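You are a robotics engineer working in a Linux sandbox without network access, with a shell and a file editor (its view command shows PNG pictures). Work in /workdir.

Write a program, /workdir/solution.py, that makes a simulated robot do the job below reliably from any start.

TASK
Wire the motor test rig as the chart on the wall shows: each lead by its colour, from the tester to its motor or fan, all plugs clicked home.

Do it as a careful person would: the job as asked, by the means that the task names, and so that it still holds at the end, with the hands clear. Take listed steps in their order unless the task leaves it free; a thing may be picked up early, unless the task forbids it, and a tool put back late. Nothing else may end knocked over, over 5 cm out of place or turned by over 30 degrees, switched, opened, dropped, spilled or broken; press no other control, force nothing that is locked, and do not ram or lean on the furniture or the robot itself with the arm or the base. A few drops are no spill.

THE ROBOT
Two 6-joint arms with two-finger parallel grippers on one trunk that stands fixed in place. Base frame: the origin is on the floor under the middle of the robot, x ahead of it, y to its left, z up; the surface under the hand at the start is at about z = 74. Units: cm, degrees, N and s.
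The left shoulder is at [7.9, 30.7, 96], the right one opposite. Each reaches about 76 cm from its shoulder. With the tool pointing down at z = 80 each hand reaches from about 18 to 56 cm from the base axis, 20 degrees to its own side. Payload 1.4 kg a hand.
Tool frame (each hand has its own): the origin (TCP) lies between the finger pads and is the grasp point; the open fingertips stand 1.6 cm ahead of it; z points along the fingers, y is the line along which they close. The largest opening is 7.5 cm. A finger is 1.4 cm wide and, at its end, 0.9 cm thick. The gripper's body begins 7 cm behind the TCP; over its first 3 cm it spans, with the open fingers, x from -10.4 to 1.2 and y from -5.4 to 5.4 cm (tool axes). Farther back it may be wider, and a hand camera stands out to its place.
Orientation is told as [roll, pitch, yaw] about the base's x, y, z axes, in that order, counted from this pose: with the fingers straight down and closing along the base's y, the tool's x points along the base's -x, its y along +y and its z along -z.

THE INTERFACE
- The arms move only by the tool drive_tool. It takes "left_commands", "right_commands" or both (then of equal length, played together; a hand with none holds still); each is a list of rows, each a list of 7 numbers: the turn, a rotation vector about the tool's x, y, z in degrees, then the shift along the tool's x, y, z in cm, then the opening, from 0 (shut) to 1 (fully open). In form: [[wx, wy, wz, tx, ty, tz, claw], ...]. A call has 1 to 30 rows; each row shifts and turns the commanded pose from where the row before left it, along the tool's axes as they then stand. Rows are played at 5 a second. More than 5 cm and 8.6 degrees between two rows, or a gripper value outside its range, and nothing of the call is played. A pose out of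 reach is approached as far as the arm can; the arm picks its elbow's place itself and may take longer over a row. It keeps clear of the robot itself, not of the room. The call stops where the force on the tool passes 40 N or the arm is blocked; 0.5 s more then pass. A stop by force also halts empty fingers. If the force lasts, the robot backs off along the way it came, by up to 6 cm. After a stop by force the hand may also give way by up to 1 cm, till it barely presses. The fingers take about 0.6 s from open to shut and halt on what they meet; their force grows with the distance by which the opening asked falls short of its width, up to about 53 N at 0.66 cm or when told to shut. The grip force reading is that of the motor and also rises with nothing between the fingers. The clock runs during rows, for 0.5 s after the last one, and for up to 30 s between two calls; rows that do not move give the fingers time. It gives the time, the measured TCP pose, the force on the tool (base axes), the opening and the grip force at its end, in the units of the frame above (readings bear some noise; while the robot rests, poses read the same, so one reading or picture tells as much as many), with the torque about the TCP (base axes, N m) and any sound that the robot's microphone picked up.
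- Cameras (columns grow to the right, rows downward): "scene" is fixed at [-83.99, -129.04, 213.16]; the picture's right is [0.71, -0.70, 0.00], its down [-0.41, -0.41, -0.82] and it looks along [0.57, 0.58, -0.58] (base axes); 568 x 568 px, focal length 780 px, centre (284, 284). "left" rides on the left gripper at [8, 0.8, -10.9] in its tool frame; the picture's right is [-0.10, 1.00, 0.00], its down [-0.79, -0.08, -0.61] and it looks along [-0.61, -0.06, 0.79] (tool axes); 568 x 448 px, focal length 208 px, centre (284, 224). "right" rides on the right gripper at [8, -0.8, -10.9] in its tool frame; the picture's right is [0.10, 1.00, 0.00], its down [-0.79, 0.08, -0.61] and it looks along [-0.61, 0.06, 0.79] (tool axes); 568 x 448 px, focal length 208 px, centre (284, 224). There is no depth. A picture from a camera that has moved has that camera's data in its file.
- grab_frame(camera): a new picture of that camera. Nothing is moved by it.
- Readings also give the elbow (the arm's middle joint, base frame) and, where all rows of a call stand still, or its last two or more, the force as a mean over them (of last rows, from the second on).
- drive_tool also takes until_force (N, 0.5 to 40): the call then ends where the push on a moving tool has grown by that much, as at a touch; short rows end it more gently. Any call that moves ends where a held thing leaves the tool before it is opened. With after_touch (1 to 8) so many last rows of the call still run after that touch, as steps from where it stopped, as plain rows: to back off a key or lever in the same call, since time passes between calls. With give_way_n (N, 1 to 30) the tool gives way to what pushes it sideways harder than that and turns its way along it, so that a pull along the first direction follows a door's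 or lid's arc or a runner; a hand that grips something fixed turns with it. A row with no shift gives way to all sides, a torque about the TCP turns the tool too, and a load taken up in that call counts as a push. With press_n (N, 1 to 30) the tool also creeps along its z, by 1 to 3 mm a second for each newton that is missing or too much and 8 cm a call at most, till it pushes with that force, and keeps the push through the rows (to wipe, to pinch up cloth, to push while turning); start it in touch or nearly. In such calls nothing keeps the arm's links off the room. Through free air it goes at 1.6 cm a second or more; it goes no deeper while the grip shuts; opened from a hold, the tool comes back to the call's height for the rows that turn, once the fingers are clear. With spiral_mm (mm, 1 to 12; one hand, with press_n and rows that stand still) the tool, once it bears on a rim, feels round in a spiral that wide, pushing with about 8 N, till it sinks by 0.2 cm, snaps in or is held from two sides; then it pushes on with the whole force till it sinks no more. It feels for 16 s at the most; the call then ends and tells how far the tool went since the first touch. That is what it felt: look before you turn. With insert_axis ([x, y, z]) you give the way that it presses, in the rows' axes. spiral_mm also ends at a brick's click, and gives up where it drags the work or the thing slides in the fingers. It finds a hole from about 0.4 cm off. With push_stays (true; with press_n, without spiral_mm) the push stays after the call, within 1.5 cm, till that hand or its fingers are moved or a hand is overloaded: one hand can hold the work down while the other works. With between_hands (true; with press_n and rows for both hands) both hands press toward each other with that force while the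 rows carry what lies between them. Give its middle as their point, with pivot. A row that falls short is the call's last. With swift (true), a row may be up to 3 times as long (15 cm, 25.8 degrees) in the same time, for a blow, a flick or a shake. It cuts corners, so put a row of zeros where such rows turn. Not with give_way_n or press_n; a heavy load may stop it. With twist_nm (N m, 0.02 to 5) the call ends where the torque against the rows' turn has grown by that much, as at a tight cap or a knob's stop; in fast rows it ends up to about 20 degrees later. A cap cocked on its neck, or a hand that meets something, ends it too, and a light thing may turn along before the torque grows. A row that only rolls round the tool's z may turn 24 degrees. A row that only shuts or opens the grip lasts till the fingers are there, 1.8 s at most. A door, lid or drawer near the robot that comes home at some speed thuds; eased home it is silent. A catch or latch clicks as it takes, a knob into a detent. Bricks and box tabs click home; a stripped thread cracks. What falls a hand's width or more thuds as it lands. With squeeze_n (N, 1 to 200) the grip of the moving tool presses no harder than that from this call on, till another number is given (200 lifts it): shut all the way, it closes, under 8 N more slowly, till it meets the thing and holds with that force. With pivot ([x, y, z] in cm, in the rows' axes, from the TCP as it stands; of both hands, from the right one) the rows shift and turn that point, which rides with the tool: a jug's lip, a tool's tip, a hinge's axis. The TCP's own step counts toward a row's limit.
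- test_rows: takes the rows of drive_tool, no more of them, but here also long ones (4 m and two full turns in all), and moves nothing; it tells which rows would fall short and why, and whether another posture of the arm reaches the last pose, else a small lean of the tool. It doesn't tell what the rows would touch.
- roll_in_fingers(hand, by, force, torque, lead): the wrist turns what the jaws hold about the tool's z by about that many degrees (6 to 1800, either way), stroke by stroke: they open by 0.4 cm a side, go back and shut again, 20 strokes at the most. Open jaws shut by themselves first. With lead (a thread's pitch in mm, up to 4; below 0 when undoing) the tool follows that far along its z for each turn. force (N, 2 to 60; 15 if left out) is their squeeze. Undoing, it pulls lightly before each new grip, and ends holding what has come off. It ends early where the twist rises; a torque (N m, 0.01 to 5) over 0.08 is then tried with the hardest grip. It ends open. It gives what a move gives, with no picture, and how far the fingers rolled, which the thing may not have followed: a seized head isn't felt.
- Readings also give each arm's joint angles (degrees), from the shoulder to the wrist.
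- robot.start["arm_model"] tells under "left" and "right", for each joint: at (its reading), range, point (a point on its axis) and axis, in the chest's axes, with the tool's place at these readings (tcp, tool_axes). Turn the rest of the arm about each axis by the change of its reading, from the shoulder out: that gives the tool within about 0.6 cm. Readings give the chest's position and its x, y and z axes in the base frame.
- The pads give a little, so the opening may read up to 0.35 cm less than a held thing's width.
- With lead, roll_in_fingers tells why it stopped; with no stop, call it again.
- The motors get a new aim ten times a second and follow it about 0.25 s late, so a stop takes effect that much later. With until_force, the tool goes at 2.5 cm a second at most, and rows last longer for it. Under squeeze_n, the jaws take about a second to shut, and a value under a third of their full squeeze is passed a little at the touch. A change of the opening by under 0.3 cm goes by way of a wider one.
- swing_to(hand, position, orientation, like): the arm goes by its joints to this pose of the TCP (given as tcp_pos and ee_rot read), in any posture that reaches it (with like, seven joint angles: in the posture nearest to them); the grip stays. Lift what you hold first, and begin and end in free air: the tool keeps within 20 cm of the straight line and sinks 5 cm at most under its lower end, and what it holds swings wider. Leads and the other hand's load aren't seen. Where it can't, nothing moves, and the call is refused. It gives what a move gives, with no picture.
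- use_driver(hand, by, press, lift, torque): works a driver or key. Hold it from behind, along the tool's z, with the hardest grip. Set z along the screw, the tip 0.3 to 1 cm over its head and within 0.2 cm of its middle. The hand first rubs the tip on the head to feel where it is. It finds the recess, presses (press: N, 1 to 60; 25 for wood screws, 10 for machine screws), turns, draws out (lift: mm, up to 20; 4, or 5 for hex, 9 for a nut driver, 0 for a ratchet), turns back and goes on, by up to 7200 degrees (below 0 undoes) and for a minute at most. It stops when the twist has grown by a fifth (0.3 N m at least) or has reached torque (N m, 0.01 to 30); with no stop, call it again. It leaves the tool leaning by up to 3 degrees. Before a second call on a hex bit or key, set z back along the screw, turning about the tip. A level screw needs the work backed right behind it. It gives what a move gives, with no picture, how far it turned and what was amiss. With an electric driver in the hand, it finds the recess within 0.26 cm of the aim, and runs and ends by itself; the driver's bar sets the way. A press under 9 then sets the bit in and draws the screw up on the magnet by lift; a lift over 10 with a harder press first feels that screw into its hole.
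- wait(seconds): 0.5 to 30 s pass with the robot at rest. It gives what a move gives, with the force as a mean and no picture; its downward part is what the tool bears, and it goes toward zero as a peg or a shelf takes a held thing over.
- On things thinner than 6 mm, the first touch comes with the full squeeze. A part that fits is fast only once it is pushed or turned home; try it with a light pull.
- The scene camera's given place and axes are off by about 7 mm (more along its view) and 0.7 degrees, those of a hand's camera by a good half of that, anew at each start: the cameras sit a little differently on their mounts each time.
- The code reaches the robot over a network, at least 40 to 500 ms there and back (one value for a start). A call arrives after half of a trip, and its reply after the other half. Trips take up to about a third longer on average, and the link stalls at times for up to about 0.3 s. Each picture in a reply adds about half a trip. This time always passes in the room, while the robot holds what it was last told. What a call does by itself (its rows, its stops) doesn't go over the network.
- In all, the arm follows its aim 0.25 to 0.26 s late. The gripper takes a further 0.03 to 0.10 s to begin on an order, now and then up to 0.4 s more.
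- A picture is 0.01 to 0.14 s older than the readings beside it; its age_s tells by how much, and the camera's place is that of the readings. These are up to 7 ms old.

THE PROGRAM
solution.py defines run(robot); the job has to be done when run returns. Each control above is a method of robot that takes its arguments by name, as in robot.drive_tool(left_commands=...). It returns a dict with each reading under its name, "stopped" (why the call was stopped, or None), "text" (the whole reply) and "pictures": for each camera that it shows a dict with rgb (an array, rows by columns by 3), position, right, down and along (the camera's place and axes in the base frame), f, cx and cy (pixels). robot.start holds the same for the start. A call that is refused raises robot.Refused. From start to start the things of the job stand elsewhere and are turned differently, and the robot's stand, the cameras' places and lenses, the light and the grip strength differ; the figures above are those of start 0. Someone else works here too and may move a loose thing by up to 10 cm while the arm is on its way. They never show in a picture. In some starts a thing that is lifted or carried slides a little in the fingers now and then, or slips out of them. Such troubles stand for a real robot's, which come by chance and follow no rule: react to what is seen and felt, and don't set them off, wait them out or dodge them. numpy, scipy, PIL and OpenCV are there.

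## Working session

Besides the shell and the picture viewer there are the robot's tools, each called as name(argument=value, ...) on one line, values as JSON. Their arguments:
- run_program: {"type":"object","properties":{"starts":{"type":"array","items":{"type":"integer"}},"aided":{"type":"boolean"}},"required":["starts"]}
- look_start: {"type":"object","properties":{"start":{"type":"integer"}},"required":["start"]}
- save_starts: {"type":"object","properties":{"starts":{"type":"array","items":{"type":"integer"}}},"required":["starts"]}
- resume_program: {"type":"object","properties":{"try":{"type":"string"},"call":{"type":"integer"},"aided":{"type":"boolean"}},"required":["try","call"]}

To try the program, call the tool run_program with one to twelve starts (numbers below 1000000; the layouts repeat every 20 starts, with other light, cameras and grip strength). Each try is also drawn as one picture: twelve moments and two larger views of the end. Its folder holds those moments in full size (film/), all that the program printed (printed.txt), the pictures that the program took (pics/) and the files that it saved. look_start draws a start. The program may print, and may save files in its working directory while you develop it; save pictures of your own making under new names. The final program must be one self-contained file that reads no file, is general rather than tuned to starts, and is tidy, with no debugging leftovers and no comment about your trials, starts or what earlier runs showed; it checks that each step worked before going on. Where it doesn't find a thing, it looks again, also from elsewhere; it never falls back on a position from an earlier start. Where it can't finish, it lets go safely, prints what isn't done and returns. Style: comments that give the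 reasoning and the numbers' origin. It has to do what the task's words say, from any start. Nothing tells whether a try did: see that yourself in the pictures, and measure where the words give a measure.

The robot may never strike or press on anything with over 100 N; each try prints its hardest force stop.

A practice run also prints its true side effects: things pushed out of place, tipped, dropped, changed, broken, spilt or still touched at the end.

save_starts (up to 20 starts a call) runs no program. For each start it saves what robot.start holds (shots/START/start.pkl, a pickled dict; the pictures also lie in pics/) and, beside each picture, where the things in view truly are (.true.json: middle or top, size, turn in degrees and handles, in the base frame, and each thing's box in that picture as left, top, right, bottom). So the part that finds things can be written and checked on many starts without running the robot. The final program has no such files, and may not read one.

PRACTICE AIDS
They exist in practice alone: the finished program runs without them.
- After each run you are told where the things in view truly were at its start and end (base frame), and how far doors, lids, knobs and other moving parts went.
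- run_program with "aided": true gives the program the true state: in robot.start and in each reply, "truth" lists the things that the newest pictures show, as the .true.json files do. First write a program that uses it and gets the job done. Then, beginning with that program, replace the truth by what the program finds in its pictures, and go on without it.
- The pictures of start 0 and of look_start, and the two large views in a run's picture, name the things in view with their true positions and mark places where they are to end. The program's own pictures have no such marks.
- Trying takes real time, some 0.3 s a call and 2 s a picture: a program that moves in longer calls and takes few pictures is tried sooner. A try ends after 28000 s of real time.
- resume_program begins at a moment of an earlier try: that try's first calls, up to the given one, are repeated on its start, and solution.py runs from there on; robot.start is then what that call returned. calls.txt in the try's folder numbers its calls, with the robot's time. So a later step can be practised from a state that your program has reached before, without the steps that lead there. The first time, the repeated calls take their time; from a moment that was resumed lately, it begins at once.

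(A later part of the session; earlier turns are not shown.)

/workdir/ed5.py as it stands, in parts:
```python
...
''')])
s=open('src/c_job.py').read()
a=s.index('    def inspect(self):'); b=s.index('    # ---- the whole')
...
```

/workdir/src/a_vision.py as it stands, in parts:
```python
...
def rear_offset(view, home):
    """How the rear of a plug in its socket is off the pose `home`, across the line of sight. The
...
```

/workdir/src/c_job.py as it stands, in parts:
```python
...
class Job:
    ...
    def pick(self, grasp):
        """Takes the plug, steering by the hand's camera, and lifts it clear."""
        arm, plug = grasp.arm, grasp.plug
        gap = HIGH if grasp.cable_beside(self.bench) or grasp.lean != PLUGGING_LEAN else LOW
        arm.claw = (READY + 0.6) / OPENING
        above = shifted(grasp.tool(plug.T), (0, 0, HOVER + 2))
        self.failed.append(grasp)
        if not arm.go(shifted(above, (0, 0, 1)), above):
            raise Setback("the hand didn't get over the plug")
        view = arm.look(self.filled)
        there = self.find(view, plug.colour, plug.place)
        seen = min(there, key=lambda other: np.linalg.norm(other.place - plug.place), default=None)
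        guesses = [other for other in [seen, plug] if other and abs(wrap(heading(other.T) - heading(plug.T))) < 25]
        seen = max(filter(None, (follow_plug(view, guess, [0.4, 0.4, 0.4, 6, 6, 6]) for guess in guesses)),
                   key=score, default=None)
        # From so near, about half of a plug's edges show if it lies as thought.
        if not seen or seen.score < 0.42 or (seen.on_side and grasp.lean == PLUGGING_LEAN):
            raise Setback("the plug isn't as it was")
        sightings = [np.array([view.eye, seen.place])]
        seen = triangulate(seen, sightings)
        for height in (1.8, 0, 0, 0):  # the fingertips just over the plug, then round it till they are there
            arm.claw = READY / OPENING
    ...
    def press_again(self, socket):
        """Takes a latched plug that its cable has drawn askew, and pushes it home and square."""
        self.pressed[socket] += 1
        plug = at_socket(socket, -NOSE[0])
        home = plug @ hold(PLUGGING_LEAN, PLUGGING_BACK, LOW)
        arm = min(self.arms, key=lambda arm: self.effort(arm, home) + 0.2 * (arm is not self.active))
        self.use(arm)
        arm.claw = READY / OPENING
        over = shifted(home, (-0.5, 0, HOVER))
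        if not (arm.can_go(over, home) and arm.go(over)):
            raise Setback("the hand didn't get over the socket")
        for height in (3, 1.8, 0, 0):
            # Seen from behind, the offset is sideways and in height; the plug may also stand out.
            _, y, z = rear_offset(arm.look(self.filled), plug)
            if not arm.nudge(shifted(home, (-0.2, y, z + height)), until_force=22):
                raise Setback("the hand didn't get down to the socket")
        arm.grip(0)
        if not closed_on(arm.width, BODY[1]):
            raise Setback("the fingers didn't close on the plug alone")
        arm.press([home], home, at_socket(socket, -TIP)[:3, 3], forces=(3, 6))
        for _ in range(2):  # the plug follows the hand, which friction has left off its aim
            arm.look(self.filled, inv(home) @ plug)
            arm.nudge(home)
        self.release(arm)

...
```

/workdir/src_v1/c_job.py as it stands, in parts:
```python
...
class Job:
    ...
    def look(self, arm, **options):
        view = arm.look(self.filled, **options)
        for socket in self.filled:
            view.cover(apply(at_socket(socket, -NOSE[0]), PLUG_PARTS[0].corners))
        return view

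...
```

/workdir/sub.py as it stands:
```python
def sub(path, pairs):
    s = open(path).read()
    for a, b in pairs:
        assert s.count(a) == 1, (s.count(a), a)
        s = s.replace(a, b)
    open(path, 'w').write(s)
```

```bash
cd /workdir && for s in 241 253 246; do echo == $s; awk '/ inspect/{p=1} p' runs/025_start$s/dev.txt | cut -c1-170 | grep -v "look . ok" | head -130; done | head -230
```

```text
== 241
#396 t617 inspect
  #398 offset -> ('load', 'Y') 0.06 True
  #398 offset -> ('load', 'X') 0.20 True
  #400 offset -> ('tester', 'Y') 0.03 True
  #400 offset -> ('tester', 'E') 0.08 True
  #400 offset -> ('tester', 'FAN') 0.11 True
  #400 offset -> ('tester', 'Z') 0.06 True
  #400 offset -> ('tester', 'X') 0.06 True
  #403 offset -> ('load', 'FAN') 0.13 True
  #403 offset -> ('load', 'Z') 0.26 True
  #403 offset -> ('load', 'E') 0.03 True
#403 t628 press_again ('load', 'FAN')
   #406 rear [-0.04  0.06 -0.07] tool [ -1.54 -28.14   6.09] [ 0.3 -0.2 -0.2] eye [-16.5  -29.06   8.04]
   #408 rear [-0.02  0.06 -0.05] tool [ -1.33 -27.79   3.04] [0.  0.1 0.2] eye [-16.28 -28.81   5.07]
   #410 rear [-0.02  0.06 -0.05] tool [ -1.28 -27.79   1.84] [-0.   0.1  0.2] eye [-16.22 -28.8    3.85]
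   #412 rear [ 0.   -0.01  0.01] tool [ -1.28 -27.79  -0.09] [0.  0.1 0.2] eye [-16.22 -28.81   1.94]
  #418 press -> False tip None
   #421 look r NOT LOCATED tool [ -2.98 -27.86   0.92] [ -0.1 -49.9   0.3] corr [-0.02  0.02 -0.02] [-0.1  0.   0.1]
#424 t652 press_again ('load', 'E')
   #427 rear [-0.02  0.01 -0.03] tool [ -1.81 -21.21   6.25] [-0.6 -0.4 -0.1] eye [-16.78 -22.14   8.17]
   #429 rear [-0.01  0.03 -0.02] tool [ -1.41 -21.42   2.94] [-0.  -0.  -0.3] eye [-16.37 -22.31   4.93]
   #431 rear [-0.01  0.02 -0.02] tool [ -1.27 -21.3    1.85] [0.1 0.4 0. ] eye [-16.21 -22.29   3.96]
   #433 rear [-0.    0.03  0.  ] tool [ -1.25 -21.36  -0.05] [ 0.1  0.2 -0.1] eye [-16.2 -22.3   2. ]
  #439 press -> False tip None
#445 t675 press_again ('load', 'Z')
   #448 rear [0.05 0.22 0.13] tool [ -1.84 -14.71   6.07] [-0.4  0.   0.3] eye [-16.78 -15.74   8.08]
   #450 rear [-0.02  0.21 -0.01] tool [ -1.28 -14.65   3.22] [-0.  -0.2  0.1] eye [-16.24 -15.64   5.18]
   #452 rear [-0.02  0.22 -0.01] tool [ -1.18 -14.59   1.84] [ 0.1 -0.2  0. ] eye [-16.13 -15.57   3.8 ]
   #454 rear [-0.05 -0.03 -0.34] tool [ -1.28 -14.67   0.  ] [-0.1  0.2 -0.5] eye [-16.23 -15.52   2.05]
  #460 press -> False tip None
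#466 t699 press_again ('tester', 'FAN')
   #469 rear [ 0.03 -0.08  0.04] tool [-1.77 -7.26  6.26] [-0.6 -0.4  0.5] eye [-16.73  -8.34   8.16]
   #471 rear [ 0.03 -0.07  0.07] tool [-1.3  -7.5   3.09] [ 0.1  0.2 -0.2] eye [-16.24  -8.43   5.15]
   #473 rear [ 0.03 -0.08  0.08] tool [-1.26 -7.48  1.9 ] [ 0.2  0.3 -0.2] eye [-16.21  -8.4    3.96]
   #475 rear [-0.01 -0.09 -0.09] tool [-1.25 -7.51  0.07] [ 0.2 -0.1  0. ] eye [-16.2   -8.49   2.04]
  #481 press -> False tip None
#487 t721 press_again ('tester', 'E')
   #490 rear [ 0.04 -0.06  0.07] tool [-1.73 -3.79  6.11] [-0.3 -0.2 -0. ] eye [-16.69  -4.74   8.05]
   #492 rear [ 0.04 -0.05  0.1 ] tool [-1.29 -3.79  3.06] [ 0.1  0.2 -0.2] eye [-16.24  -4.71   5.12]
   #494 rear [ 0.03 -0.06  0.1 ] tool [-1.2  -3.88  1.91] [ 0.1 -0.1 -0.4] eye [-16.16  -4.74   3.88]
   #496 rear [-0.01 -0.05 -0.09] tool [-1.27 -3.83  0.16] [ 0.1 -0.1 -0. ] eye [-16.22  -4.79   2.13]
  #502 press -> False tip None
#508 t742 press_again ('tester', 'Z')
   #511 rear [ 0.04 -0.06  0.06] tool [-1.81  0.23  6.09] [-0.3 -0.1  0.3] eye [-16.76  -0.8    8.07]
   #513 rear [ 0.03 -0.06  0.07] tool [-1.38 -0.15  3.18] [-0.1  0.2 -0.1] eye [-16.32  -1.08   5.25]
   #515 rear [ 0.02 -0.06  0.07] tool [-1.22 -0.08  1.74] [ 0.2 -0.2 -0.2] eye [-16.18  -1.     3.69]
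   #517 rear [ 0.01 -0.09  0.05] tool [-1.31 -0.07  0.19] [ 0.3 -0.3  0.2] eye [-16.27  -1.11   2.12]
  #523 press -> False tip None
#529 t765 press_again ('tester', 'Y')
   #532 rear [ 0.04 -0.01  0.06] tool [-1.55  3.69  6.02] [-0.3 -0.1  0. ] eye [-16.51   2.72   8.  ]
   #534 rear [ 0.03 -0.    0.08] tool [-1.43  3.64  3.1 ] [0.1 0.2 0.1] eye [-16.38   2.65   5.16]
   #536 rear [0.03 0.   0.1 ] tool [-1.3   3.63  1.82] [-0.1 -0.  -0. ] eye [-16.25   2.67   3.81]
   #538 rear [ 0.02 -0.06  0.1 ] tool [-1.28  3.66  0.18] [-0.  -0.1 -0.1] eye [-16.24   2.71   2.17]
  #544 press -> False tip None
#550 t787 press_again ('tester', 'X')
   #554 rear [0.03 0.02 0.05] tool [-1.66  7.18  6.01] [ 0.4 -0.1 -0.7] eye [-17.16   8.45   7.76]
   #556 rear [0.02 0.03 0.05] tool [-1.16  7.37  3.23] [0.  0.1 0.1] eye [-16.68   8.44   5.01]
   #558 rear [0.02 0.02 0.08] tool [-1.16  7.46  1.84] [0.  0.1 0.2] eye [-16.68   8.5    3.63]
   #560 rear [0.01 0.01 0.09] tool [-1.22  7.51  0.04] [-0.  -0.3 -0.1] eye [-16.74   8.62   1.73]
  #566 press -> False tip None
#572 t816 press_again ('load', 'Y')
   #575 rear [ 0.03 -0.07  0.06] tool [-1.61 14.71  5.71] [ 0.1 -0.1  0.4] eye [-17.14  15.69   7.46]
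   #577 rear [ 0.03 -0.07  0.09] tool [-1.35 14.54  3.29] [ 0.  -0.1  0.1] eye [-16.87  15.61   5.02]
   #579 rear [ 0.02 -0.06  0.09] tool [-1.19 14.75  1.98] [-0.3 -0.  -0.3] eye [-16.7   15.92   3.73]
   #581 rear [ 0.01 -0.09  0.13] tool [-1.23 14.84  0.07] [ 0.   0.1 -0.1] eye [-16.74  15.95   1.86]
  #587 press -> False tip None
#593 t838 press_again ('load', 'X')
   #596 rear [ 0.03 -0.21  0.08] tool [-1.54 22.19  5.86] [-0.3 -0.1  0.3] eye [-17.07  23.21   7.58]
   #598 rear [ 0.03 -0.21  0.12] tool [-1.39 22.07  3.06] [ 0.3  0.5 -0.2] eye [-16.88  23.2    4.97]
   #600 rear [ 0.02 -0.21  0.13] tool [-1.18 22.01  2.09] [ 0.1 -0.3 -0.2] eye [-16.69  23.15   3.79]
   #602 rear [ 0.01 -0.2   0.16] tool [-1.25 21.99  0.12] [ 0.1 -0.1  0.2] eye [-16.77  23.02   1.87]
  #608 press -> False tip None
  #614 survey -> 0 views 
  #614 plan -> None caught  awkward  0s
#614 t862 inspect
  #616 offset -> ('load', 'Y') 0.02 True
  #616 offset -> ('load', 'X') 0.11 True
  #618 offset -> ('tester', 'Y') 0.03 True
  #618 offset -> ('tester', 'E') 0.10 True
  #618 offset -> ('tester', 'FAN') 0.07 True
  #618 offset -> ('tester', 'Z') 0.06 True
  #618 offset -> ('tester', 'X') 0.03 True
  #621 offset -> ('load', 'FAN') 0.05 True
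  #621 offset -> ('load', 'Z') 0.23 True
  #621 offset -> ('load', 'E') 0.03 True
All ten plugs are clicked home.
rig [52.21  0.37 78.   -0.79] real 1153 cpu 45
== 253
#469 t717 inspect
  #471 offset -> ('load', 'Y') 0.25 True
  #471 offset -> ('load', 'X') 0.07 True
  #474 offset -> ('tester', 'FAN') 0.02 True
  #474 offset -> ('tester', 'Y') 0.03 True
  #474 offset -> ('tester', 'X') 0.10 True
  #474 offset -> ('tester', 'Z') 0.12 True
  #474 offset -> ('tester', 'E') 0.22 True
  #476 offset -> ('load', 'E') 0.10 True
  #476 offset -> ('load', 'FAN') 0.04 True
  #476 offset -> ('load', 'Z') 0.02 True
#476 t729 press_again ('load', 'FAN')
   #479 rear [ 0.01 -0.01  0.02] tool [ -1.44 -27.86   6.08] [0.5 0.4 0.1] eye [-16.8  -28.5    8.35]
   #481 rear [0.01 0.   0.03] tool [ -1.28 -27.89   3.01] [ 0.3 -0.2  0.1] eye [-16.67 -28.53   5.14]
   #483 rear [ 0.01 -0.01  0.03] tool [ -1.3  -27.86   1.85] [0.  0.  0.1] eye [-16.68 -28.5    4.03]
   #485 rear [ 0.01 -0.04  0.09] tool [ -1.27 -27.81  -0.08] [-0.   0.   0.2] eye [-16.65 -28.47   2.11]
  #491 press -> False tip None
#497 t753 press_again ('load', 'E')
   #500 rear [-0.05 -0.01 -0.09] tool [ -1.68 -21.48   6.13] [-0.2 -0.1  0.3] eye [-17.06 -22.16   8.28]
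   #502 rear [-0.04  0.04 -0.1 ] tool [ -1.33 -21.33   2.77] [-0.1  0.5 -0. ] eye [-16.68 -21.92   5.1 ]
   #504 rear [-0.03  0.03 -0.09] tool [ -1.32 -21.28   1.76] [ 0.2 -0.3 -0.3] eye [-16.71 -21.81   3.87]
   #506 rear [-0.01  0.02 -0.07] tool [ -1.29 -21.26  -0.11] [ 0.2 -0.3 -0.2] eye [-16.68 -21.81   2.  ]
  #512 press -> False tip None
#518 t776 press_again ('load', 'Z')
   #521 rear [ 0.02 -0.01  0.03] tool [ -1.51 -14.75   6.08] [-0.1 -0.   0.2] eye [-16.88 -15.41   8.26]
   #523 rear [ 0.02 -0.01  0.04] tool [ -1.31 -14.92   3.02] [-0.   0.   0.1] eye [-16.69 -15.54   5.21]
   #525 rear [0.02 0.   0.06] tool [ -1.24 -14.84   1.9 ] [-0.1  0.1  0.1] eye [-16.62 -15.48   4.1 ]
   #527 rear [0.01 0.01 0.08] tool [ -1.33 -14.79   0.1 ] [ 0.3 -0.1 -0.2] eye [-16.72 -15.34   2.26]
  #533 press -> False tip None
#539 t799 press_again ('tester', 'FAN')
   #542 rear [ 0.01 -0.02  0.01] tool [-1.28 -7.6   6.26] [-0.1  0.   0.2] eye [-16.66  -8.26   8.44]
   #544 rear [ 0.   -0.01  0.01] tool [-1.45 -7.61  2.83] [ 0.2  0.1 -0.3] eye [-16.83  -8.15   5.05]
   #546 rear [ 0.01 -0.02  0.02] tool [-1.27 -7.44  1.76] [ 0.  -0.1 -0.2] eye [-16.66  -8.     3.92]
   #548 rear [ 0.01 -0.02  0.05] tool [-1.11 -7.34  0.15] [ 0.1 -0.2 -0.1] eye [-16.5   -7.91   2.27]
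  #554 press -> False tip None
#560 t822 press_again ('tester', 'E')
   #563 rear [-0.   -0.22 -0.02] tool [-1.58 -3.89  5.95] [ 0.1 -0.2  0.1] eye [-16.96  -4.54   8.09]
   #565 rear [ 0.01 -0.22 -0.02] tool [-1.16 -3.95  3.08] [-0.3  0.1 -0.2] eye [-16.54  -4.48   5.3 ]
   #567 rear [ 0.01 -0.22 -0.01] tool [-1.25 -3.95  1.87] [ 0.  -0.1 -0.1] eye [-16.64  -4.53   4.04]
   #569 rear [ 0.02 -0.2   0.04] tool [-1.31 -3.99 -0.05] [ 0.   0.1 -0.1] eye [-16.69  -4.56   2.16]
  #575 press -> False tip None
#581 t844 press_again ('tester', 'Z')
   #584 rear [ 0.02 -0.1   0.03] tool [-1.53 -0.12  6.23] [-0.  -0.4  0.1] eye [-16.92  -0.74   8.31]
   #586 rear [ 0.02 -0.1   0.04] tool [-1.25 -0.05  3.11] [ 0.1  0.1 -0. ] eye [-16.63  -0.65   5.32]
   #588 rear [ 0.02 -0.09  0.05] tool [-1.37 -0.25  1.79] [-0.   0.3 -0.1] eye [-16.74  -0.83   4.04]
   #590 rear [-0.02 -0.07 -0.17] tool [-1.22 -0.1   0.05] [-0.   0.3 -0.1] eye [-16.59  -0.67   2.32]
  #596 press -> False tip None
#602 t867 press_again ('tester', 'Y')
   #605 rear [-0.01 -0.01 -0.02] tool [-1.5   3.74  6.22] [ 0.  -0.2  0.3] eye [-16.88   3.05   8.36]
   #607 rear [-0.01 -0.   -0.02] tool [-1.38  3.7   3.01] [-0.  -0.1  0.2] eye [-16.76   3.06   5.15]
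   #609 rear [-0.01 -0.   -0.02] tool [-1.32  3.59  1.8 ] [ 0.   0.2 -0.4] eye [-16.69   3.09   4.05]
   #611 rear [0.01 0.03 0.06] tool [-1.2   3.6  -0.04] [ 0.1  0.3 -0.1] eye [-16.58   3.02   2.21]
  #617 press -> False tip None
#623 t889 press_again ('tester', 'X')
   #626 rear [-0.06  0.01 -0.1 ] tool [-1.46  7.37  6.42] [ 0.1 -0.3  0.1] eye [-16.85   6.73   8.51]
   #628 rear [-0.03  0.02 -0.09] tool [-1.39  7.42  2.75] [0.  0.2 0.1] eye [-16.77   6.79   4.99]
   #630 rear [-0.01  0.01 -0.03] tool [-1.35  7.46  1.64] [0.1 0.2 0. ] eye [-16.72   6.84   3.87]
   #632 rear [-0.01  0.03 -0.07] tool [-1.31  7.35 -0.04] [ 0.  -0.1  0. ] eye [-16.69   6.74   2.11]
  #638 press -> False tip None
#644 t910 press_again ('load', 'Y')
   #647 rear [-0.05 -0.25 -0.11] tool [-1.66 14.81  6.17] [-0.1  0.1  0.4] eye [-17.04  14.11   8.37]
   #649 rear [-0.02 -0.25 -0.11] tool [-1.31 14.43  2.84] [-0.3  0.1 -0.2] eye [-16.69  13.9    5.05]
   #651 rear [-0.02 -0.25 -0.12] tool [-1.28 14.46  1.91] [ 0.2 -0.1 -0.2] eye [-16.66  13.9    4.05]
   #653 rear [ 0.   -0.23 -0.08] tool [-1.25 14.58 -0.13] [ 0.2 -0.1  0.2] eye [-16.63  13.91   2.01]
  #659 press -> False tip None
#665 t933 press_again ('load', 'X')
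   #669 rear [ 0.02 -0.09  0.05] tool [-1.48 21.99  6.09] [ 0.1  0.1 -0.7] eye [-16.35  23.1    7.93]
   #671 rear [ 0.01 -0.07  0.05] tool [-1.24 22.05  3.02] [ 0.1  0.  -0.2] eye [-16.13  23.01   4.85]
   #673 rear [ 0.01 -0.1   0.05] tool [-1.21 22.24  1.92] [-0.  -0.1  0. ] eye [-16.11  23.15   3.72]
   #675 rear [ 0.01 -0.08  0.08] tool [-1.27 22.28  0.08] [ 0.  -0.   0.1] eye [-16.16  23.19   1.9 ]
  #681 press -> False tip None
  #687 survey -> 0 views 
  #687 plan -> None caught  awkward  0s
#687 t961 inspect
  #689 offset -> ('load', 'Y') 0.13 True
  #689 offset -> ('load', 'X') 0.05 True
  #692 offset -> ('tester', 'FAN') 0.04 True
  #692 offset -> ('tester', 'Y') 0.02 True
  #692 offset -> ('tester', 'X') 0.02 True
  #692 offset -> ('tester', 'Z') 0.14 True
  #692 offset -> ('tester', 'E') 0.17 True
  #694 offset -> ('load', 'E') 0.12 True
  #694 offset -> ('load', 'FAN') 0.04 True
  #694 offset -> ('load', 'Z') 0.08 True
All ten plugs are clicked home.
rig [39.76 -8.59 78.33  0.23] real 1239 cpu 52
== 246
#428 t615 inspect
  #430 offset -> ('load', 'X') 0.04 True
  #430 offset -> ('load', 'Y') 0.07 True
   #433 rear [ 0.   -0.08 -0.  ] tool [-2.18 -0.03  6.75] [-0.6 30.1 -0.1] eye [-13.84  -0.85  15.98]
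  #433 offset -> ('tester', 'Z') 0.08 True
   #433 rear [0.03 0.04 0.04] tool [-2.18 -0.03  6.75] [-0.6 30.1 -0.1] eye [-13.84  -0.85  15.98]
  #433 offset -> ('tester', 'Y') 0.07 True
   #433 rear [ 0.01 -0.05  0.02] tool [-2.18 -0.03  6.75] [-0.6 30.1 -0.1] eye [-13.84  -0.85  15.98]
  #433 offset -> ('tester', 'E') 0.05 True
   #433 rear [-0.01 -0.08  0.02] tool [-2.18 -0.03  6.75] [-0.6 30.1 -0.1] eye [-13.84  -0.85  15.98]
  #433 offset -> ('tester', 'FAN') 0.08 True
   #433 rear [-0.01 -0.01 -0.01] tool [-2.18 -0.03  6.75] [-0.6 30.1 -0.1] eye [-13.84  -0.85  15.98]
  #433 offset -> ('tester', 'X') 0.02 True
  #435 offset -> ('load', 'Z') 0.17 True
  #435 offset -> ('load', 'E') 0.06 True
  #435 offset -> ('load', 'FAN') 0.02 True
#435 t626 press_again ('load', 'FAN')
   #438 rear [0.01 0.01 0.02] tool [ -1.81 -27.8    6.02] [-0.1 -0.1  0.3] eye [-16.53 -28.72   8.12]
   #440 rear [0.01 0.01 0.04] tool [ -1.28 -27.84   3.13] [-0.1  0.1  0.4] eye [-15.99 -28.8    5.28]
   #442 rear [0.01 0.03 0.04] tool [ -1.22 -27.9    1.85] [ 0.1 -0.   0. ] eye [-15.94 -28.77   3.96]
   #444 rear [0.01 0.03 0.1 ] tool [ -1.28 -27.9    0.  ] [ 0.2  0.1 -0.1] eye [-15.99 -28.75   2.15]
  #450 press -> False tip None
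#456 t647 press_again ('load', 'E')
   #459 rear [-0.03  0.01 -0.06] tool [ -1.8  -21.17   5.99] [-0.4 -0.3  0.4] eye [-16.52 -22.12   8.05]
   #461 rear [-0.02  0.02 -0.05] tool [ -1.29 -21.32   3.05] [-0.3  0.5 -0.2] eye [-16.   -22.12   5.29]
   #463 rear [-0.01  0.02 -0.04] tool [ -1.36 -21.4    1.67] [ 0.1 -0.2 -0.2] eye [-16.09 -22.21   3.74]
   #465 rear [-0.01  0.04 -0.03] tool [ -1.43 -21.42  -0.11] [ 0.1  0.2 -0.3] eye [-16.15 -22.2    2.05]
  #471 press -> False tip None
#477 t667 press_again ('load', 'Z')
   #480 rear [0.01 0.16 0.04] tool [ -1.56 -14.86   5.72] [-0.7 -0.4  0.4] eye [-16.29 -15.81   7.75]
   #482 rear [0.01 0.16 0.05] tool [ -1.55 -14.71   3.15] [-0.1  0.3 -0.3] eye [-16.26 -15.49   5.35]
   #484 rear [0.01 0.16 0.05] tool [ -1.38 -14.53   1.8 ] [0.3 0.2 0. ] eye [-16.09 -15.41   3.97]
   #486 rear [0.   0.16 0.08] tool [ -1.28 -14.83   0.01] [-0.1  0.  -0.5] eye [-16.   -15.56   2.15]
  #492 press -> False tip None
#498 t688 press_again ('tester', 'FAN')
   #501 rear [ 0.02 -0.07  0.02] tool [-1.85 -7.3   5.73] [-0.6 -0.1  0.1] eye [-16.57  -8.16   7.83]
   #503 rear [ 0.02 -0.07  0.03] tool [-1.37 -7.7   3.06] [-0.1  0.1  0. ] eye [-16.09  -8.55   5.22]
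   #505 rear [ 0.02 -0.06  0.05] tool [-1.23 -7.57  1.8 ] [0.  0.1 0.1] eye [-15.94  -8.45   3.96]
   #507 rear [ 0.02 -0.08  0.1 ] tool [-1.2  -7.55  0.03] [0.1 0.1 0. ] eye [-15.91  -8.43   2.19]
  #513 press -> False tip None
#519 t708 press_again ('tester', 'E')
   #522 rear [ 0.01 -0.04  0.  ] tool [-1.82 -3.95  5.56] [-0.4 -0.1 -0.1] eye [-16.54  -4.75   7.67]
   #524 rear [ 0.01 -0.04  0.02] tool [-1.54 -3.68  3.19] [-0.3 -0.  -0.2] eye [-16.26  -4.49   5.32]
   #526 rear [ 0.01 -0.05  0.01] tool [-1.21 -3.71  1.95] [0.3 0.2 0.2] eye [-15.92  -4.62   4.12]
   #528 rear [ 0.01 -0.03  0.05] tool [-1.29 -3.92 -0.01] [ 0.1 -0.  -0.1] eye [-16.01  -4.76   2.1 ]
  #534 press -> False tip None
#540 t727 press_again ('tester', 'Z')
   #543 rear [ 0.01 -0.06  0.01] tool [-1.9  -0.13  5.54] [-0.4  0.3 -0. ] eye [-16.61  -0.96   7.73]
   #545 rear [ 0.01 -0.06  0.01] tool [-1.25 -0.01  2.95] [-0.2  0.3 -0.2] eye [-15.96  -0.8    5.15]
   #547 rear [ 0.01 -0.06  0.02] tool [-1.1   0.04  1.94] [ 0.1 -0.4  0.1] eye [-15.83  -0.86   3.95]
   #549 rear [ 0.01 -0.06  0.05] tool [-1.44 -0.24  0.05] [-0.   0.3 -0.3] eye [-16.15  -1.03   2.25]
  #555 press -> False tip None
#561 t747 press_again ('tester', 'Y')
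   #564 rear [0.04 0.01 0.08] tool [-1.81  3.51  5.69] [-0.3  0.2 -0.4] eye [-16.53   2.76   7.87]
```

```bash
cd /workdir && for s in 241 253 246; do echo == $s; grep "offset ->" runs/025_start$s/dev.txt | awk '{print $4,$5,$6}' | sort -s -k1,2 | awk '{k=$1 $2; a[k]=a[k] " " $3} END{for(k in a) print k, a[k]}' | sort; grep -c "pop" runs/025_start$s/dev.txt; grep "lead:" runs/025_start$s/dev.txt; done
```

```text
== 241
('load','E')  0.03 0.03
('load','FAN')  0.13 0.05
('load','X')  0.20 0.11
('load','Y')  0.06 0.02
('load','Z')  0.26 0.23
('tester','E')  0.08 0.10
('tester','FAN')  0.11 0.07
('tester','X')  0.06 0.03
('tester','Y')  0.03 0.03
('tester','Z')  0.06 0.06
0
== 253
('load','E')  0.10 0.12
('load','FAN')  0.04 0.04
('load','X')  0.07 0.05
('load','Y')  0.25 0.13
('load','Z')  0.02 0.08
('tester','E')  0.22 0.17
('tester','FAN')  0.02 0.04
('tester','X')  0.10 0.02
('tester','Y')  0.03 0.02
('tester','Z')  0.12 0.14
0
== 246
('load','E')  0.06 0.05
('load','FAN')  0.02 0.02
('load','X')  0.04 0.07
('load','Y')  0.07 0.06
('load','Z')  0.17 0.09
('tester','E')  0.05 0.08
('tester','FAN')  0.08 0.07
('tester','X')  0.02 0.01
('tester','Y')  0.07 0.06
('tester','Z')  0.08 0.03
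0
```

```bash
cd /workdir && python3 - <<'EOF'
from sub import sub
sub('src/c_job.py', [("""            # Seen from behind, the offset is sideways and in height; the plug may also stand out.
            _, y, z = rear_offset(arm.look(self.filled), plug)
""", """            view = arm.look(self.filled)
            if height:  # from lower down, the cable hides the plug's rear
                _, y, z = rear_offset(view, plug)
            # 0.2 cm short of home, as the plug may stand out by that much.
""")])
EOF
sed -n 1,400p src/a_vision.py
```

```text
"""Wires the motor test rig as the chart on the wall shows.

The arms' readings are off by degrees while a socket forgives 2 mm, so the hand cameras steer:

1. Each camera's mount is found from the outline of its own fingers, and its place from the
   labels and sockets on the rig. A filter turns every look into the rig's place and the
   joints' errors.
2. The chart on the wall gives each channel's colour.
3. The mat is looked over before every move. A search orders the leads so that no plugged lead
   comes to lie over a loose plug; a lead that is in the way is laid aside first.
4. A plug is taken at its rear, measured in the fingers, offered to its socket and pushed till
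   its latch is heard. Whatever fails is laid down and tried again from a new look.
5. All sockets are looked at in the end, and whenever a latch is heard to open.

Sizes of the rig, the leads and the fingers are measured off close pictures of those parts;
the other figures about the robot come from its description. Where things are is always seen.
"""

import heapq
import itertools
from collections import Counter, namedtuple
from functools import lru_cache

import cv2
import numpy as np
from scipy import ndimage
from scipy.spatial import ConvexHull
from scipy.spatial.transform import Rotation

# --------------------------------------------------------------------------
# Poses: 4 x 4 matrices, cm and degrees. "Rig frame": the origin is the middle
# of the tester's Z socket, x goes into the sockets, y to the left, z up.
# --------------------------------------------------------------------------


def pose(xyz=(0, 0, 0), roll=0.0, pitch=0.0, yaw=0.0):
    T = np.eye(4)
    T[:3, :3] = Rotation.from_euler("xyz", [roll, pitch, yaw], degrees=True).as_matrix()
    T[:3, 3] = xyz
    return T


def from_step(step):
    """The pose for a shift (cm) and a rotation vector (degrees)."""
    T = np.eye(4)
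    T[:3, :3] = cv2.Rodrigues(np.radians(np.asarray(step[3:], float)))[0]
    T[:3, 3] = step[:3]
    return T


def to_step(T):
    return np.r_[T[:3, 3], Rotation.from_matrix(T[:3, :3]).as_rotvec(degrees=True)]


def inv(T):
    out = np.eye(4)
    out[:3, :3] = T[:3, :3].T
    out[:3, 3] = -T[:3, 3] @ T[:3, :3]
    return out


def apply(T, points):
    return np.asarray(points, float) @ T[:3, :3].T + T[:3, 3]


def shifted(T, xyz):
    return pose(xyz) @ T


def heading(T):
    return np.degrees(np.arctan2(T[1, 0], T[0, 0]))


def level(T):
    return pose(T[:3, 3], yaw=heading(T))


def dip(T):
    """By how many degrees the x axis points down."""
    return -np.degrees(np.arcsin(np.clip(T[2, 0], -1, 1)))


def wrap(degrees):
    return (degrees + 180) % 360 - 180


def jacobian(function, x, h=1e-3):
    at = function(x)
    return at, np.array([(function(x + d) - at) / h for d in np.eye(len(x)) * h]).T


def ramp(value, zero, one):
    return np.clip((value - zero) / (one - zero), 0, 1)


DOWN = pose(pitch=180)  # the tool's axes at ee_rot = [0, 0, 0]

# --------------------------------------------------------------------------
# The things of the job
# --------------------------------------------------------------------------

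CHANNELS = ("X", "Y", "Z", "E", "FAN")  # the chart's rows, from the top
COLOURS = ("red", "green", "blue", "yellow", "white")

# The rig is one rigid unit. All ten sockets lie in its front plane (x = 0) at
# one height; these are their y, and the cap height of the label over each.
SOCKETS = {
    ("tester", "X"): (7.41, 1.60), ("tester", "Y"): (3.70, 1.60), ("tester", "Z"): (0.0, 1.60),
    ("tester", "E"): (-3.70, 1.60), ("tester", "FAN"): (-7.41, 1.06),
    ("load", "X"): (22.24, 1.79), ("load", "Y"): (14.78, 1.79), ("load", "Z"): (-14.76, 1.86),
    ("load", "E"): (-21.31, 1.86), ("load", "FAN"): (-27.87, 1.41),
}
LABEL_Z = 2.26  # the labels' middle over the sockets' middle
MAT_Z = -4.05   # the mat that the leads lie on
RIG_TOP = 3.7   # the top of the tester and of the motors' plates
WALL_X = 18.0   # the wall with the chart; only the scale of the chart's picture depends on it

# A plug, in its own frame (x toward the nose, origin in the body's middle).
BODY = (2.2, 1.6, 1.2)
NOSE = (0.8, 1.1, 0.6)
BOOT = 0.9      # the black cone behind the body
CABLE = 0.4     # thickness

# The labels' bold sans letters as outlines, in hundredths of their height.
GLYPHS = {
    "X": [[(74, 0), (49, 40), (23, 0), (1, 0), (36, 53), (4, 100), (26, 100), (49, 65), (71, 100),
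           (93, 100), (62, 53), (96, 0)]],
    "Y": [[(59, 41), (59, 0), (38, 0), (38, 41), (2, 100), (24, 100), (48, 58), (73, 100), (95, 100)]],
    "Z": [[(85, 0), (4, 0), (4, 15), (58, 84), (10, 84), (10, 100), (82, 100), (82, 85), (28, 16), (85, 16)]],
    "E": [[(10, 0), (10, 100), (88, 100), (88, 84), (31, 84), (31, 59), (84, 59), (84, 43), (31, 43),
           (31, 16), (91, 16), (91, 0)]],
    "FAN": [[(31, 84), (31, 53), (82, 53), (82, 37), (31, 37), (31, 0), (10, 0), (10, 100), (83, 100), (83, 84)],
            [(161, 0), (152, 26), (114, 26), (105, 0), (84, 0), (121, 100), (146, 100), (182, 0)],
            [(133, 85), (119, 41), (148, 41)],
            [(256, 0), (214, 75), (214, 0), (195, 0), (195, 100), (219, 100), (262, 25), (262, 100),
             (281, 100), (281, 0)]],
}

# The right hand's open fingers, traced along the outline that its camera sees (tool frame);
# the left hand is its mirror image.
FINGER_OUTLINE = [
    [(0.65, 6.21, -5.99), (0.61, 3.68, 1.33)],
    [(0.45, 3.75, 1.46), (-0.72, 3.70, 1.28), (-4.30, 3.91, -2.72)],
    [(0.34, -6.20, -6.78), (0.47, -6.11, -4.98), (0.53, -4.47, -1.20), (0.47, -4.02, 1.58)],
    [(0.32, -3.75, 1.67), (-1.01, -3.70, 0.99), (-3.83, -3.84, -2.34)],
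]
# A hull round one finger (y counted outward from its pad) and round the palm.
FINGER_HULL = [(0.55, 0, 1.7), (-0.9, 0, 1.5), (0.55, 0.35, 1.7), (-0.9, 0.35, 1.5), (0.6, 2.45, -4.9),
               (1.0, 0, -6.8), (-8.0, 0, -6.8), (1.0, 2.6, -6.8), (-8.0, 2.6, -6.8)]
PALM_HULL = list(itertools.product((-10.4, 1.3), (-5.6, 5.6), (-14.0, -6.4)))
OPENING = 7.5  # at a gripper value of 1


class Solid:
    """A convex body: its corners, faces and edges."""

    def __init__(self, corners, creased=True):
        self.corners = np.array(corners, float)
        hull = ConvexHull(self.corners)
        self.faces = hull.equations
        self.creased = creased
        self.edges = [(*np.delete(triangle, k), i, j)
                      for i, (triangle, neighbours) in enumerate(zip(hull.simplices, hull.neighbors))
                      for k, j in enumerate(neighbours)
                      if j > i and self.faces[i, :3] @ self.faces[j, :3] < 0.9999]

    def hides(self, points, eye):
        """For each point, whether the line from it to the eye passes through this body."""
        a = points @ self.faces[:, :3].T + self.faces[:, 3]
        b = self.faces[:, :3] @ eye + self.faces[:, 3]
        t = a / np.where(abs(a - b) < 1e-9, 1e-9, a - b)
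        return np.where(a > b, t, 0).max(1).clip(0) < np.where(a < b, t, 1).min(1).clip(None, 1) - 1e-4


def block(x0, x1, width, height):
    return Solid(list(itertools.product((x0, x1), (-width / 2, width / 2), (-height / 2, height / 2))))


def cone(x0, r0, x1, r1):
    return Solid([(x, r * np.cos(a), r * np.sin(a)) for x, r in ((x0, r0), (x1, r1))
                  for a in np.arange(12) * np.pi / 6], creased=False)


HALF = BODY[0] / 2
TIP = HALF + NOSE[0]
LYING_Z = MAT_Z + BODY[2] / 2
# The body's rounded edges draw its outline in, most where it meets its own shadow.
PLUG_PARTS = (block(-HALF + 0.01, HALF - 0.01, BODY[1] - 0.03, BODY[2] - 0.1),
              block(HALF, TIP, NOSE[1], NOSE[2]),
              cone(-HALF, 0.37, -HALF - BOOT, 0.26))
PLUG_CORNERS = np.vstack([part.corners for part in PLUG_PARTS])
PLUG_ROOM = block(-HALF - 0.15, TIP + 0.15, BODY[1] + 0.3, BODY[2] + 0.3)
CABLE_START = cone(-HALF - BOOT, 0.3, -HALF - BOOT - 3, 0.5)  # widens, as the cable may bend

# --------------------------------------------------------------------------
# Pictures
# --------------------------------------------------------------------------


class View:
    """A hand camera's picture and that camera's pose `cam` in the rig frame."""

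    def __init__(self, picture, cam):
        self.rgb = np.asarray(picture["rgb"])
        self.f = picture["f"]
        self.centre = np.array([picture["cx"], picture["cy"]]) - 0.5
        self.cam = cam
        self.grey = self.rgb.astype(np.float32).mean(2)
        # The root evens out the contrast of edges in light and in shade.
        self.even = np.sqrt(self.rgb.astype(np.float32) * 255)
        self.free = np.ones(self.grey.shape, np.uint8)  # 0 where the hand is in the way
        self.located = False
        self._likeness = None

    @property
    def eye(self):
        return self.cam[:3, 3]

    def depth(self, points):
        return (np.asarray(points) - self.eye) @ self.cam[:3, 2]

    def pixels(self, points, cam=None):
        cam = self.cam if cam is None else cam
        c = (np.asarray(points) - cam[:3, 3]) @ cam[:3, :3]
        return c[..., :2] / np.maximum(c[..., 2:], 1e-2) * self.f + self.centre

    def inside(self, uv, margin=2):
        h, w = self.grey.shape
        return (uv > margin).all(-1) & (uv < (w - 1 - margin, h - 1 - margin)).all(-1)

    def on_plane(self, uv, axis, level, cam=None):
        """Where the rays through these pixels meet the plane point[axis] = level."""
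        cam = self.cam if cam is None else cam
        uv = np.asarray(uv, float)
        rays = np.concatenate([(uv - self.centre) / self.f, np.ones(uv.shape[:-1] + (1,))], -1) @ cam[:3, :3].T
        along = rays[..., axis:axis + 1]
        return cam[:3, 3] + rays * (level - cam[axis, 3]) / np.where(abs(along) < 1e-6, 1e-6, along)

    def cover(self, points, margin=2):
        """Marks what a body with these corners hides."""
        hull = cv2.convexHull(self.pixels(points).round().astype(np.int32))
        cv2.fillConvexPoly(self.free, hull, 0)
        cv2.polylines(self.free, [hull], True, 0, 2 * margin)

    def sample(self, image, uv, how=cv2.INTER_CUBIC):
        uv = np.clip(uv, -1e4, 1e4).astype(np.float32)
        return cv2.remap(image, uv[..., 0], uv[..., 1], how, borderMode=cv2.BORDER_REPLICATE)

    def front_patch(self, middle, shape, pitch):
        """A square-on picture of the rig's front plane, and which of it is seen."""
        y, z = np.meshgrid(middle[1] - (np.arange(shape[1]) - (shape[1] - 1) / 2) * pitch,
                           middle[2] - (np.arange(shape[0]) - (shape[0] - 1) / 2) * pitch)
        uv = self.pixels(np.stack([0 * y, y, z], -1))
        return self.sample(self.grey, uv), self.inside(uv) & (self.sample(self.free, uv, cv2.INTER_NEAREST) > 0)

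    def front_pixel_size(self, middle):
        spans = self.pixels(middle + np.array([[0, 0.1, 0], [0, 0, 0.1]])) - self.pixels(middle)
        return 0.1 / np.sqrt(abs(np.linalg.det(spans)) + 1e-6)

    @property
    def likeness(self):
        """For each lead colour, and for "dark", how much each pixel looks like it (0 to 1).

        Colours go by ratios of channels, which shade leaves alone; the limits lie between
        the leads' dyes and the nearest other thing (the wooden board, the blue-grey mat).
        White and dark go by the brightness against the surroundings."""
        if self._likeness is None:
            rgb = self.rgb.astype(np.float32) + 4
            r, g, b = cv2.split(rgb)
            low, high = rgb.min(2), rgb.max(2)

            def around(a):
                small = cv2.resize(a, None, fx=0.25, fy=0.25, interpolation=cv2.INTER_AREA)
                return cv2.resize(cv2.medianBlur(small.clip(1, 255).astype(np.uint8), 25), a.shape[::-1])

            self._likeness = {
                "red": ramp(1 - np.maximum(g, b) / r, 0.4, 0.6),
                "green": ramp(1 - np.maximum(r, b) / g, 0.1, 0.25),
                "blue": ramp(1 - np.maximum(r, g) / b, 0.24, 0.4),
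                "yellow": ramp(1 - b / np.minimum(r, g), 0.42, 0.65) * ramp(g / r, 0.55, 0.65),
                "white": ramp(low / around(low), 1.15, 1.5) * ramp(low / high, 0.6, 0.7),
                "dark": ramp(high / around(high), 0.75, 0.5),
            }
        return self._likeness


def robust_fit(misses, start, spread, weights, scale, group=1):
    """Least squares with a prior (zero mean, covariance `spread`) in which misses beyond
    `scale` count less and less. Gives the result, its covariance and each miss's weight."""
    x, prior = np.array(start, float), np.linalg.inv(spread)
    trust = np.ones(len(weights))
    for round_ in range(5):
        r, J = jacobian(misses, x)
        if round_:
            trust = np.repeat(1 / (1 + (r.reshape(-1, group) ** 2).sum(1) / scale ** 2), group)
        w = weights * trust
        information = J.T @ (J * w[:, None]) + prior
        x -= np.linalg.solve(information, J.T @ (w * r) + prior @ x)
    return x, np.linalg.inv(information), trust[::group]


def find_edges(view, ends, reach):
    """For short lines in the picture, the nearest strong edge within `reach` pixels across
    each: a point on it, the line's normal and how clear the edge is (0 to 1)."""
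    along = ends[:, 1] - ends[:, 0]
    normal = along[:, ::-1] * [1, -1] / np.linalg.norm(along, axis=1, keepdims=True)
    across = np.arange(-reach - 1, reach + 1.01, 0.5)
    uv = (ends[:, None, None, 0] + np.linspace(0, 1, 5)[:, None, None] * along[:, None, None]
          + across[:, None] * normal[:, None, None])
    profile = view.sample(view.even, uv.reshape(-1, len(across), 2)).reshape(len(ends), 5, -1, 3).mean(1)
    slope = np.linalg.norm(profile[:, 2:] - profile[:, :-2], axis=2)
    across, mid = across[2:-2], slope[:, 1:-1]
    score = ((mid >= slope[:, :-2]) & (mid >= slope[:, 2:])) * np.sqrt(mid) * np.exp(-0.5 * (across / reach) ** 2)
    k, i = score.argmax(1), np.arange(len(ends))
    a, b, c = slope[i, k], slope[i, k + 1], slope[i, k + 2]
    offset = np.clip(across[k] + 0.25 * (a - c) / np.minimum(a - 2 * b + c, -1e-6), -reach, reach)
    clear = b / (b + 8) * (score.max(1) > 0) * view.inside(ends.mean(1))  # 8: a few times the grain
    return ends.mean(1) + normal * offset[:, None], normal, clear


def split(a, b, count):
    """An edge in `count` pieces, without its ends, where other edges blur in."""
    t = np.linspace(0.08, 0.92, count + 1)[:, None]
    points = np.asarray(a) * (1 - t) + np.asarray(b) * t
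    return np.stack([points[:-1], points[1:]], 1)


# --------------------------------------------------------------------------
# Where the camera is: on the hand (by the fingers), to the rig (by the labels)
# --------------------------------------------------------------------------


def find_mount(view, mirror):
    """The camera's true pose in the tool frame from the open fingers' outline, or None.
    Here view.cam is the given pose in the tool frame."""
    given = view.cam
    lines = [np.array(line) * [1, mirror, 1] for line in FINGER_OUTLINE]
    pieces = np.vstack([split(a, b, max(2, int(np.linalg.norm(view.pixels(a) - view.pixels(b)) / 7)))
                        for line in lines for a, b in zip(line, line[1:])])
    middles = pieces.mean(1)
    along = np.diff(view.pixels(pieces), axis=1)[:, 0]
    normal = along[:, ::-1] * [1, -1] / np.linalg.norm(along, axis=1, keepdims=True)
    smooth = cv2.GaussianBlur(view.even.mean(2), (0, 0), 1.2)
    slopes = np.dstack([cv2.Sobel(smooth, -1, 1, 0), cv2.Sobel(smooth, -1, 0, 1)]) / 8
    # The mount is off by some 4 mm: try shifts up to three times that.
    shifts = np.array(list(itertools.product(np.arange(-1.2, 1.21, 0.08), repeat=3)))
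    found = view.sample(slopes, view.pixels(middles - shifts[:, None]), cv2.INTER_LINEAR)
    best = shifts[np.minimum(abs((found * normal).sum(2)), 6).mean(1).argmax()]
    x = np.r_[best @ given[:3, :3], 0, 0, 0]
    for reach in (3, 2, 1.5):  # pixels, fewer as the fit closes in
        uv, normal, clear = find_edges(view, view.pixels(pieces, given @ from_step(x)), reach)
        x, _, trust = robust_fit(lambda s: ((view.pixels(middles, given @ from_step(s)) - uv) * normal).sum(1),
                                 x, np.diag([0.35] * 3 + [0.3] * 3) ** 2, clear / 0.5 ** 2, 0.8)
    # Before something dark, too little of the dark fingers' outline shows for a fit.
    return given @ from_step(x) if (clear * trust).mean() > 0.35 else None


PRINT_PITCH = 0.06  # cm per pixel of the drawn labels, about what the camera resolves close up
PART_Z = {"mouth": 0.0, "label": LABEL_Z, "both": 1.3}  # the middle of each part of the print


def rectangle(width, height):
    return np.array([(-1, -1), (1, -1), (1, 1), (-1, 1)]) * (width / 2, height / 2)


def outlines(socket, part):
    """What is printed at a socket, about the middle of that part: its "label", its "mouth"
    (a light frame on the dark tester, a dark slot on the light plates) or "both"."""
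    if part == "mouth":
        return [rectangle(1.23, 0.72)] + ([rectangle(1.35, 0.84)] if socket[0] == "tester" else [])
    if part == "label":
        strokes = [np.array(stroke, float) for stroke in GLYPHS[socket[1]]]
        middle = (np.vstack(strokes).min(0) + np.vstack(strokes).max(0)) / 2
        return [(stroke - middle) / 100 * SOCKETS[socket][1] for stroke in strokes]
    return ([o + (0, LABEL_Z - PART_Z["both"]) for o in outlines(socket, "label")]
            + [o - (0, PART_Z["both"]) for o in outlines(socket, "mouth")])


@lru_cache(maxsize=None)
def drawing(socket, part, blur):
    """That print as a picture with a little margin, blurred by `blur` cm; drawn six times finer first."""
    shapes = outlines(socket, part)
    half = np.abs(np.vstack(shapes)).max(0) + 0.33
    if part == "both":
        half[0] = max(half[0], 1.6)
    w, h = (2 * np.round(half / PRINT_PITCH / 2).astype(int) * 2 + 1).tolist()
    fine = np.zeros((6 * h, 6 * w), np.uint8)
    cv2.fillPoly(fine, [np.round((s * (1, -1) / PRINT_PITCH * 6 + (3 * w - 0.5, 3 * h - 0.5)) * 16).astype(np.int32)
                        for s in shapes], 255, shift=4)
    ink = cv2.resize(fine.astype(np.float32) / 255, (w, h), interpolation=cv2.INTER_AREA)
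    return cv2.GaussianBlur(ink, (0, 0), blur / PRINT_PITCH) * (1 if socket[0] == "tester" else -1)


def print_at(view, socket, part, softness):
    """A part's middle, the size of a pixel there and its drawing, blurred to match."""
    middle = np.array([0, SOCKETS[socket][0], PART_Z[part]])
    if view.depth(middle) < 4 or not view.inside(view.pixels(middle)):
        return None
    size = view.front_pixel_size(middle)
    return middle, size, drawing(socket, part, round(float(np.clip(softness * size, 0.03, 0.3)), 2))
```

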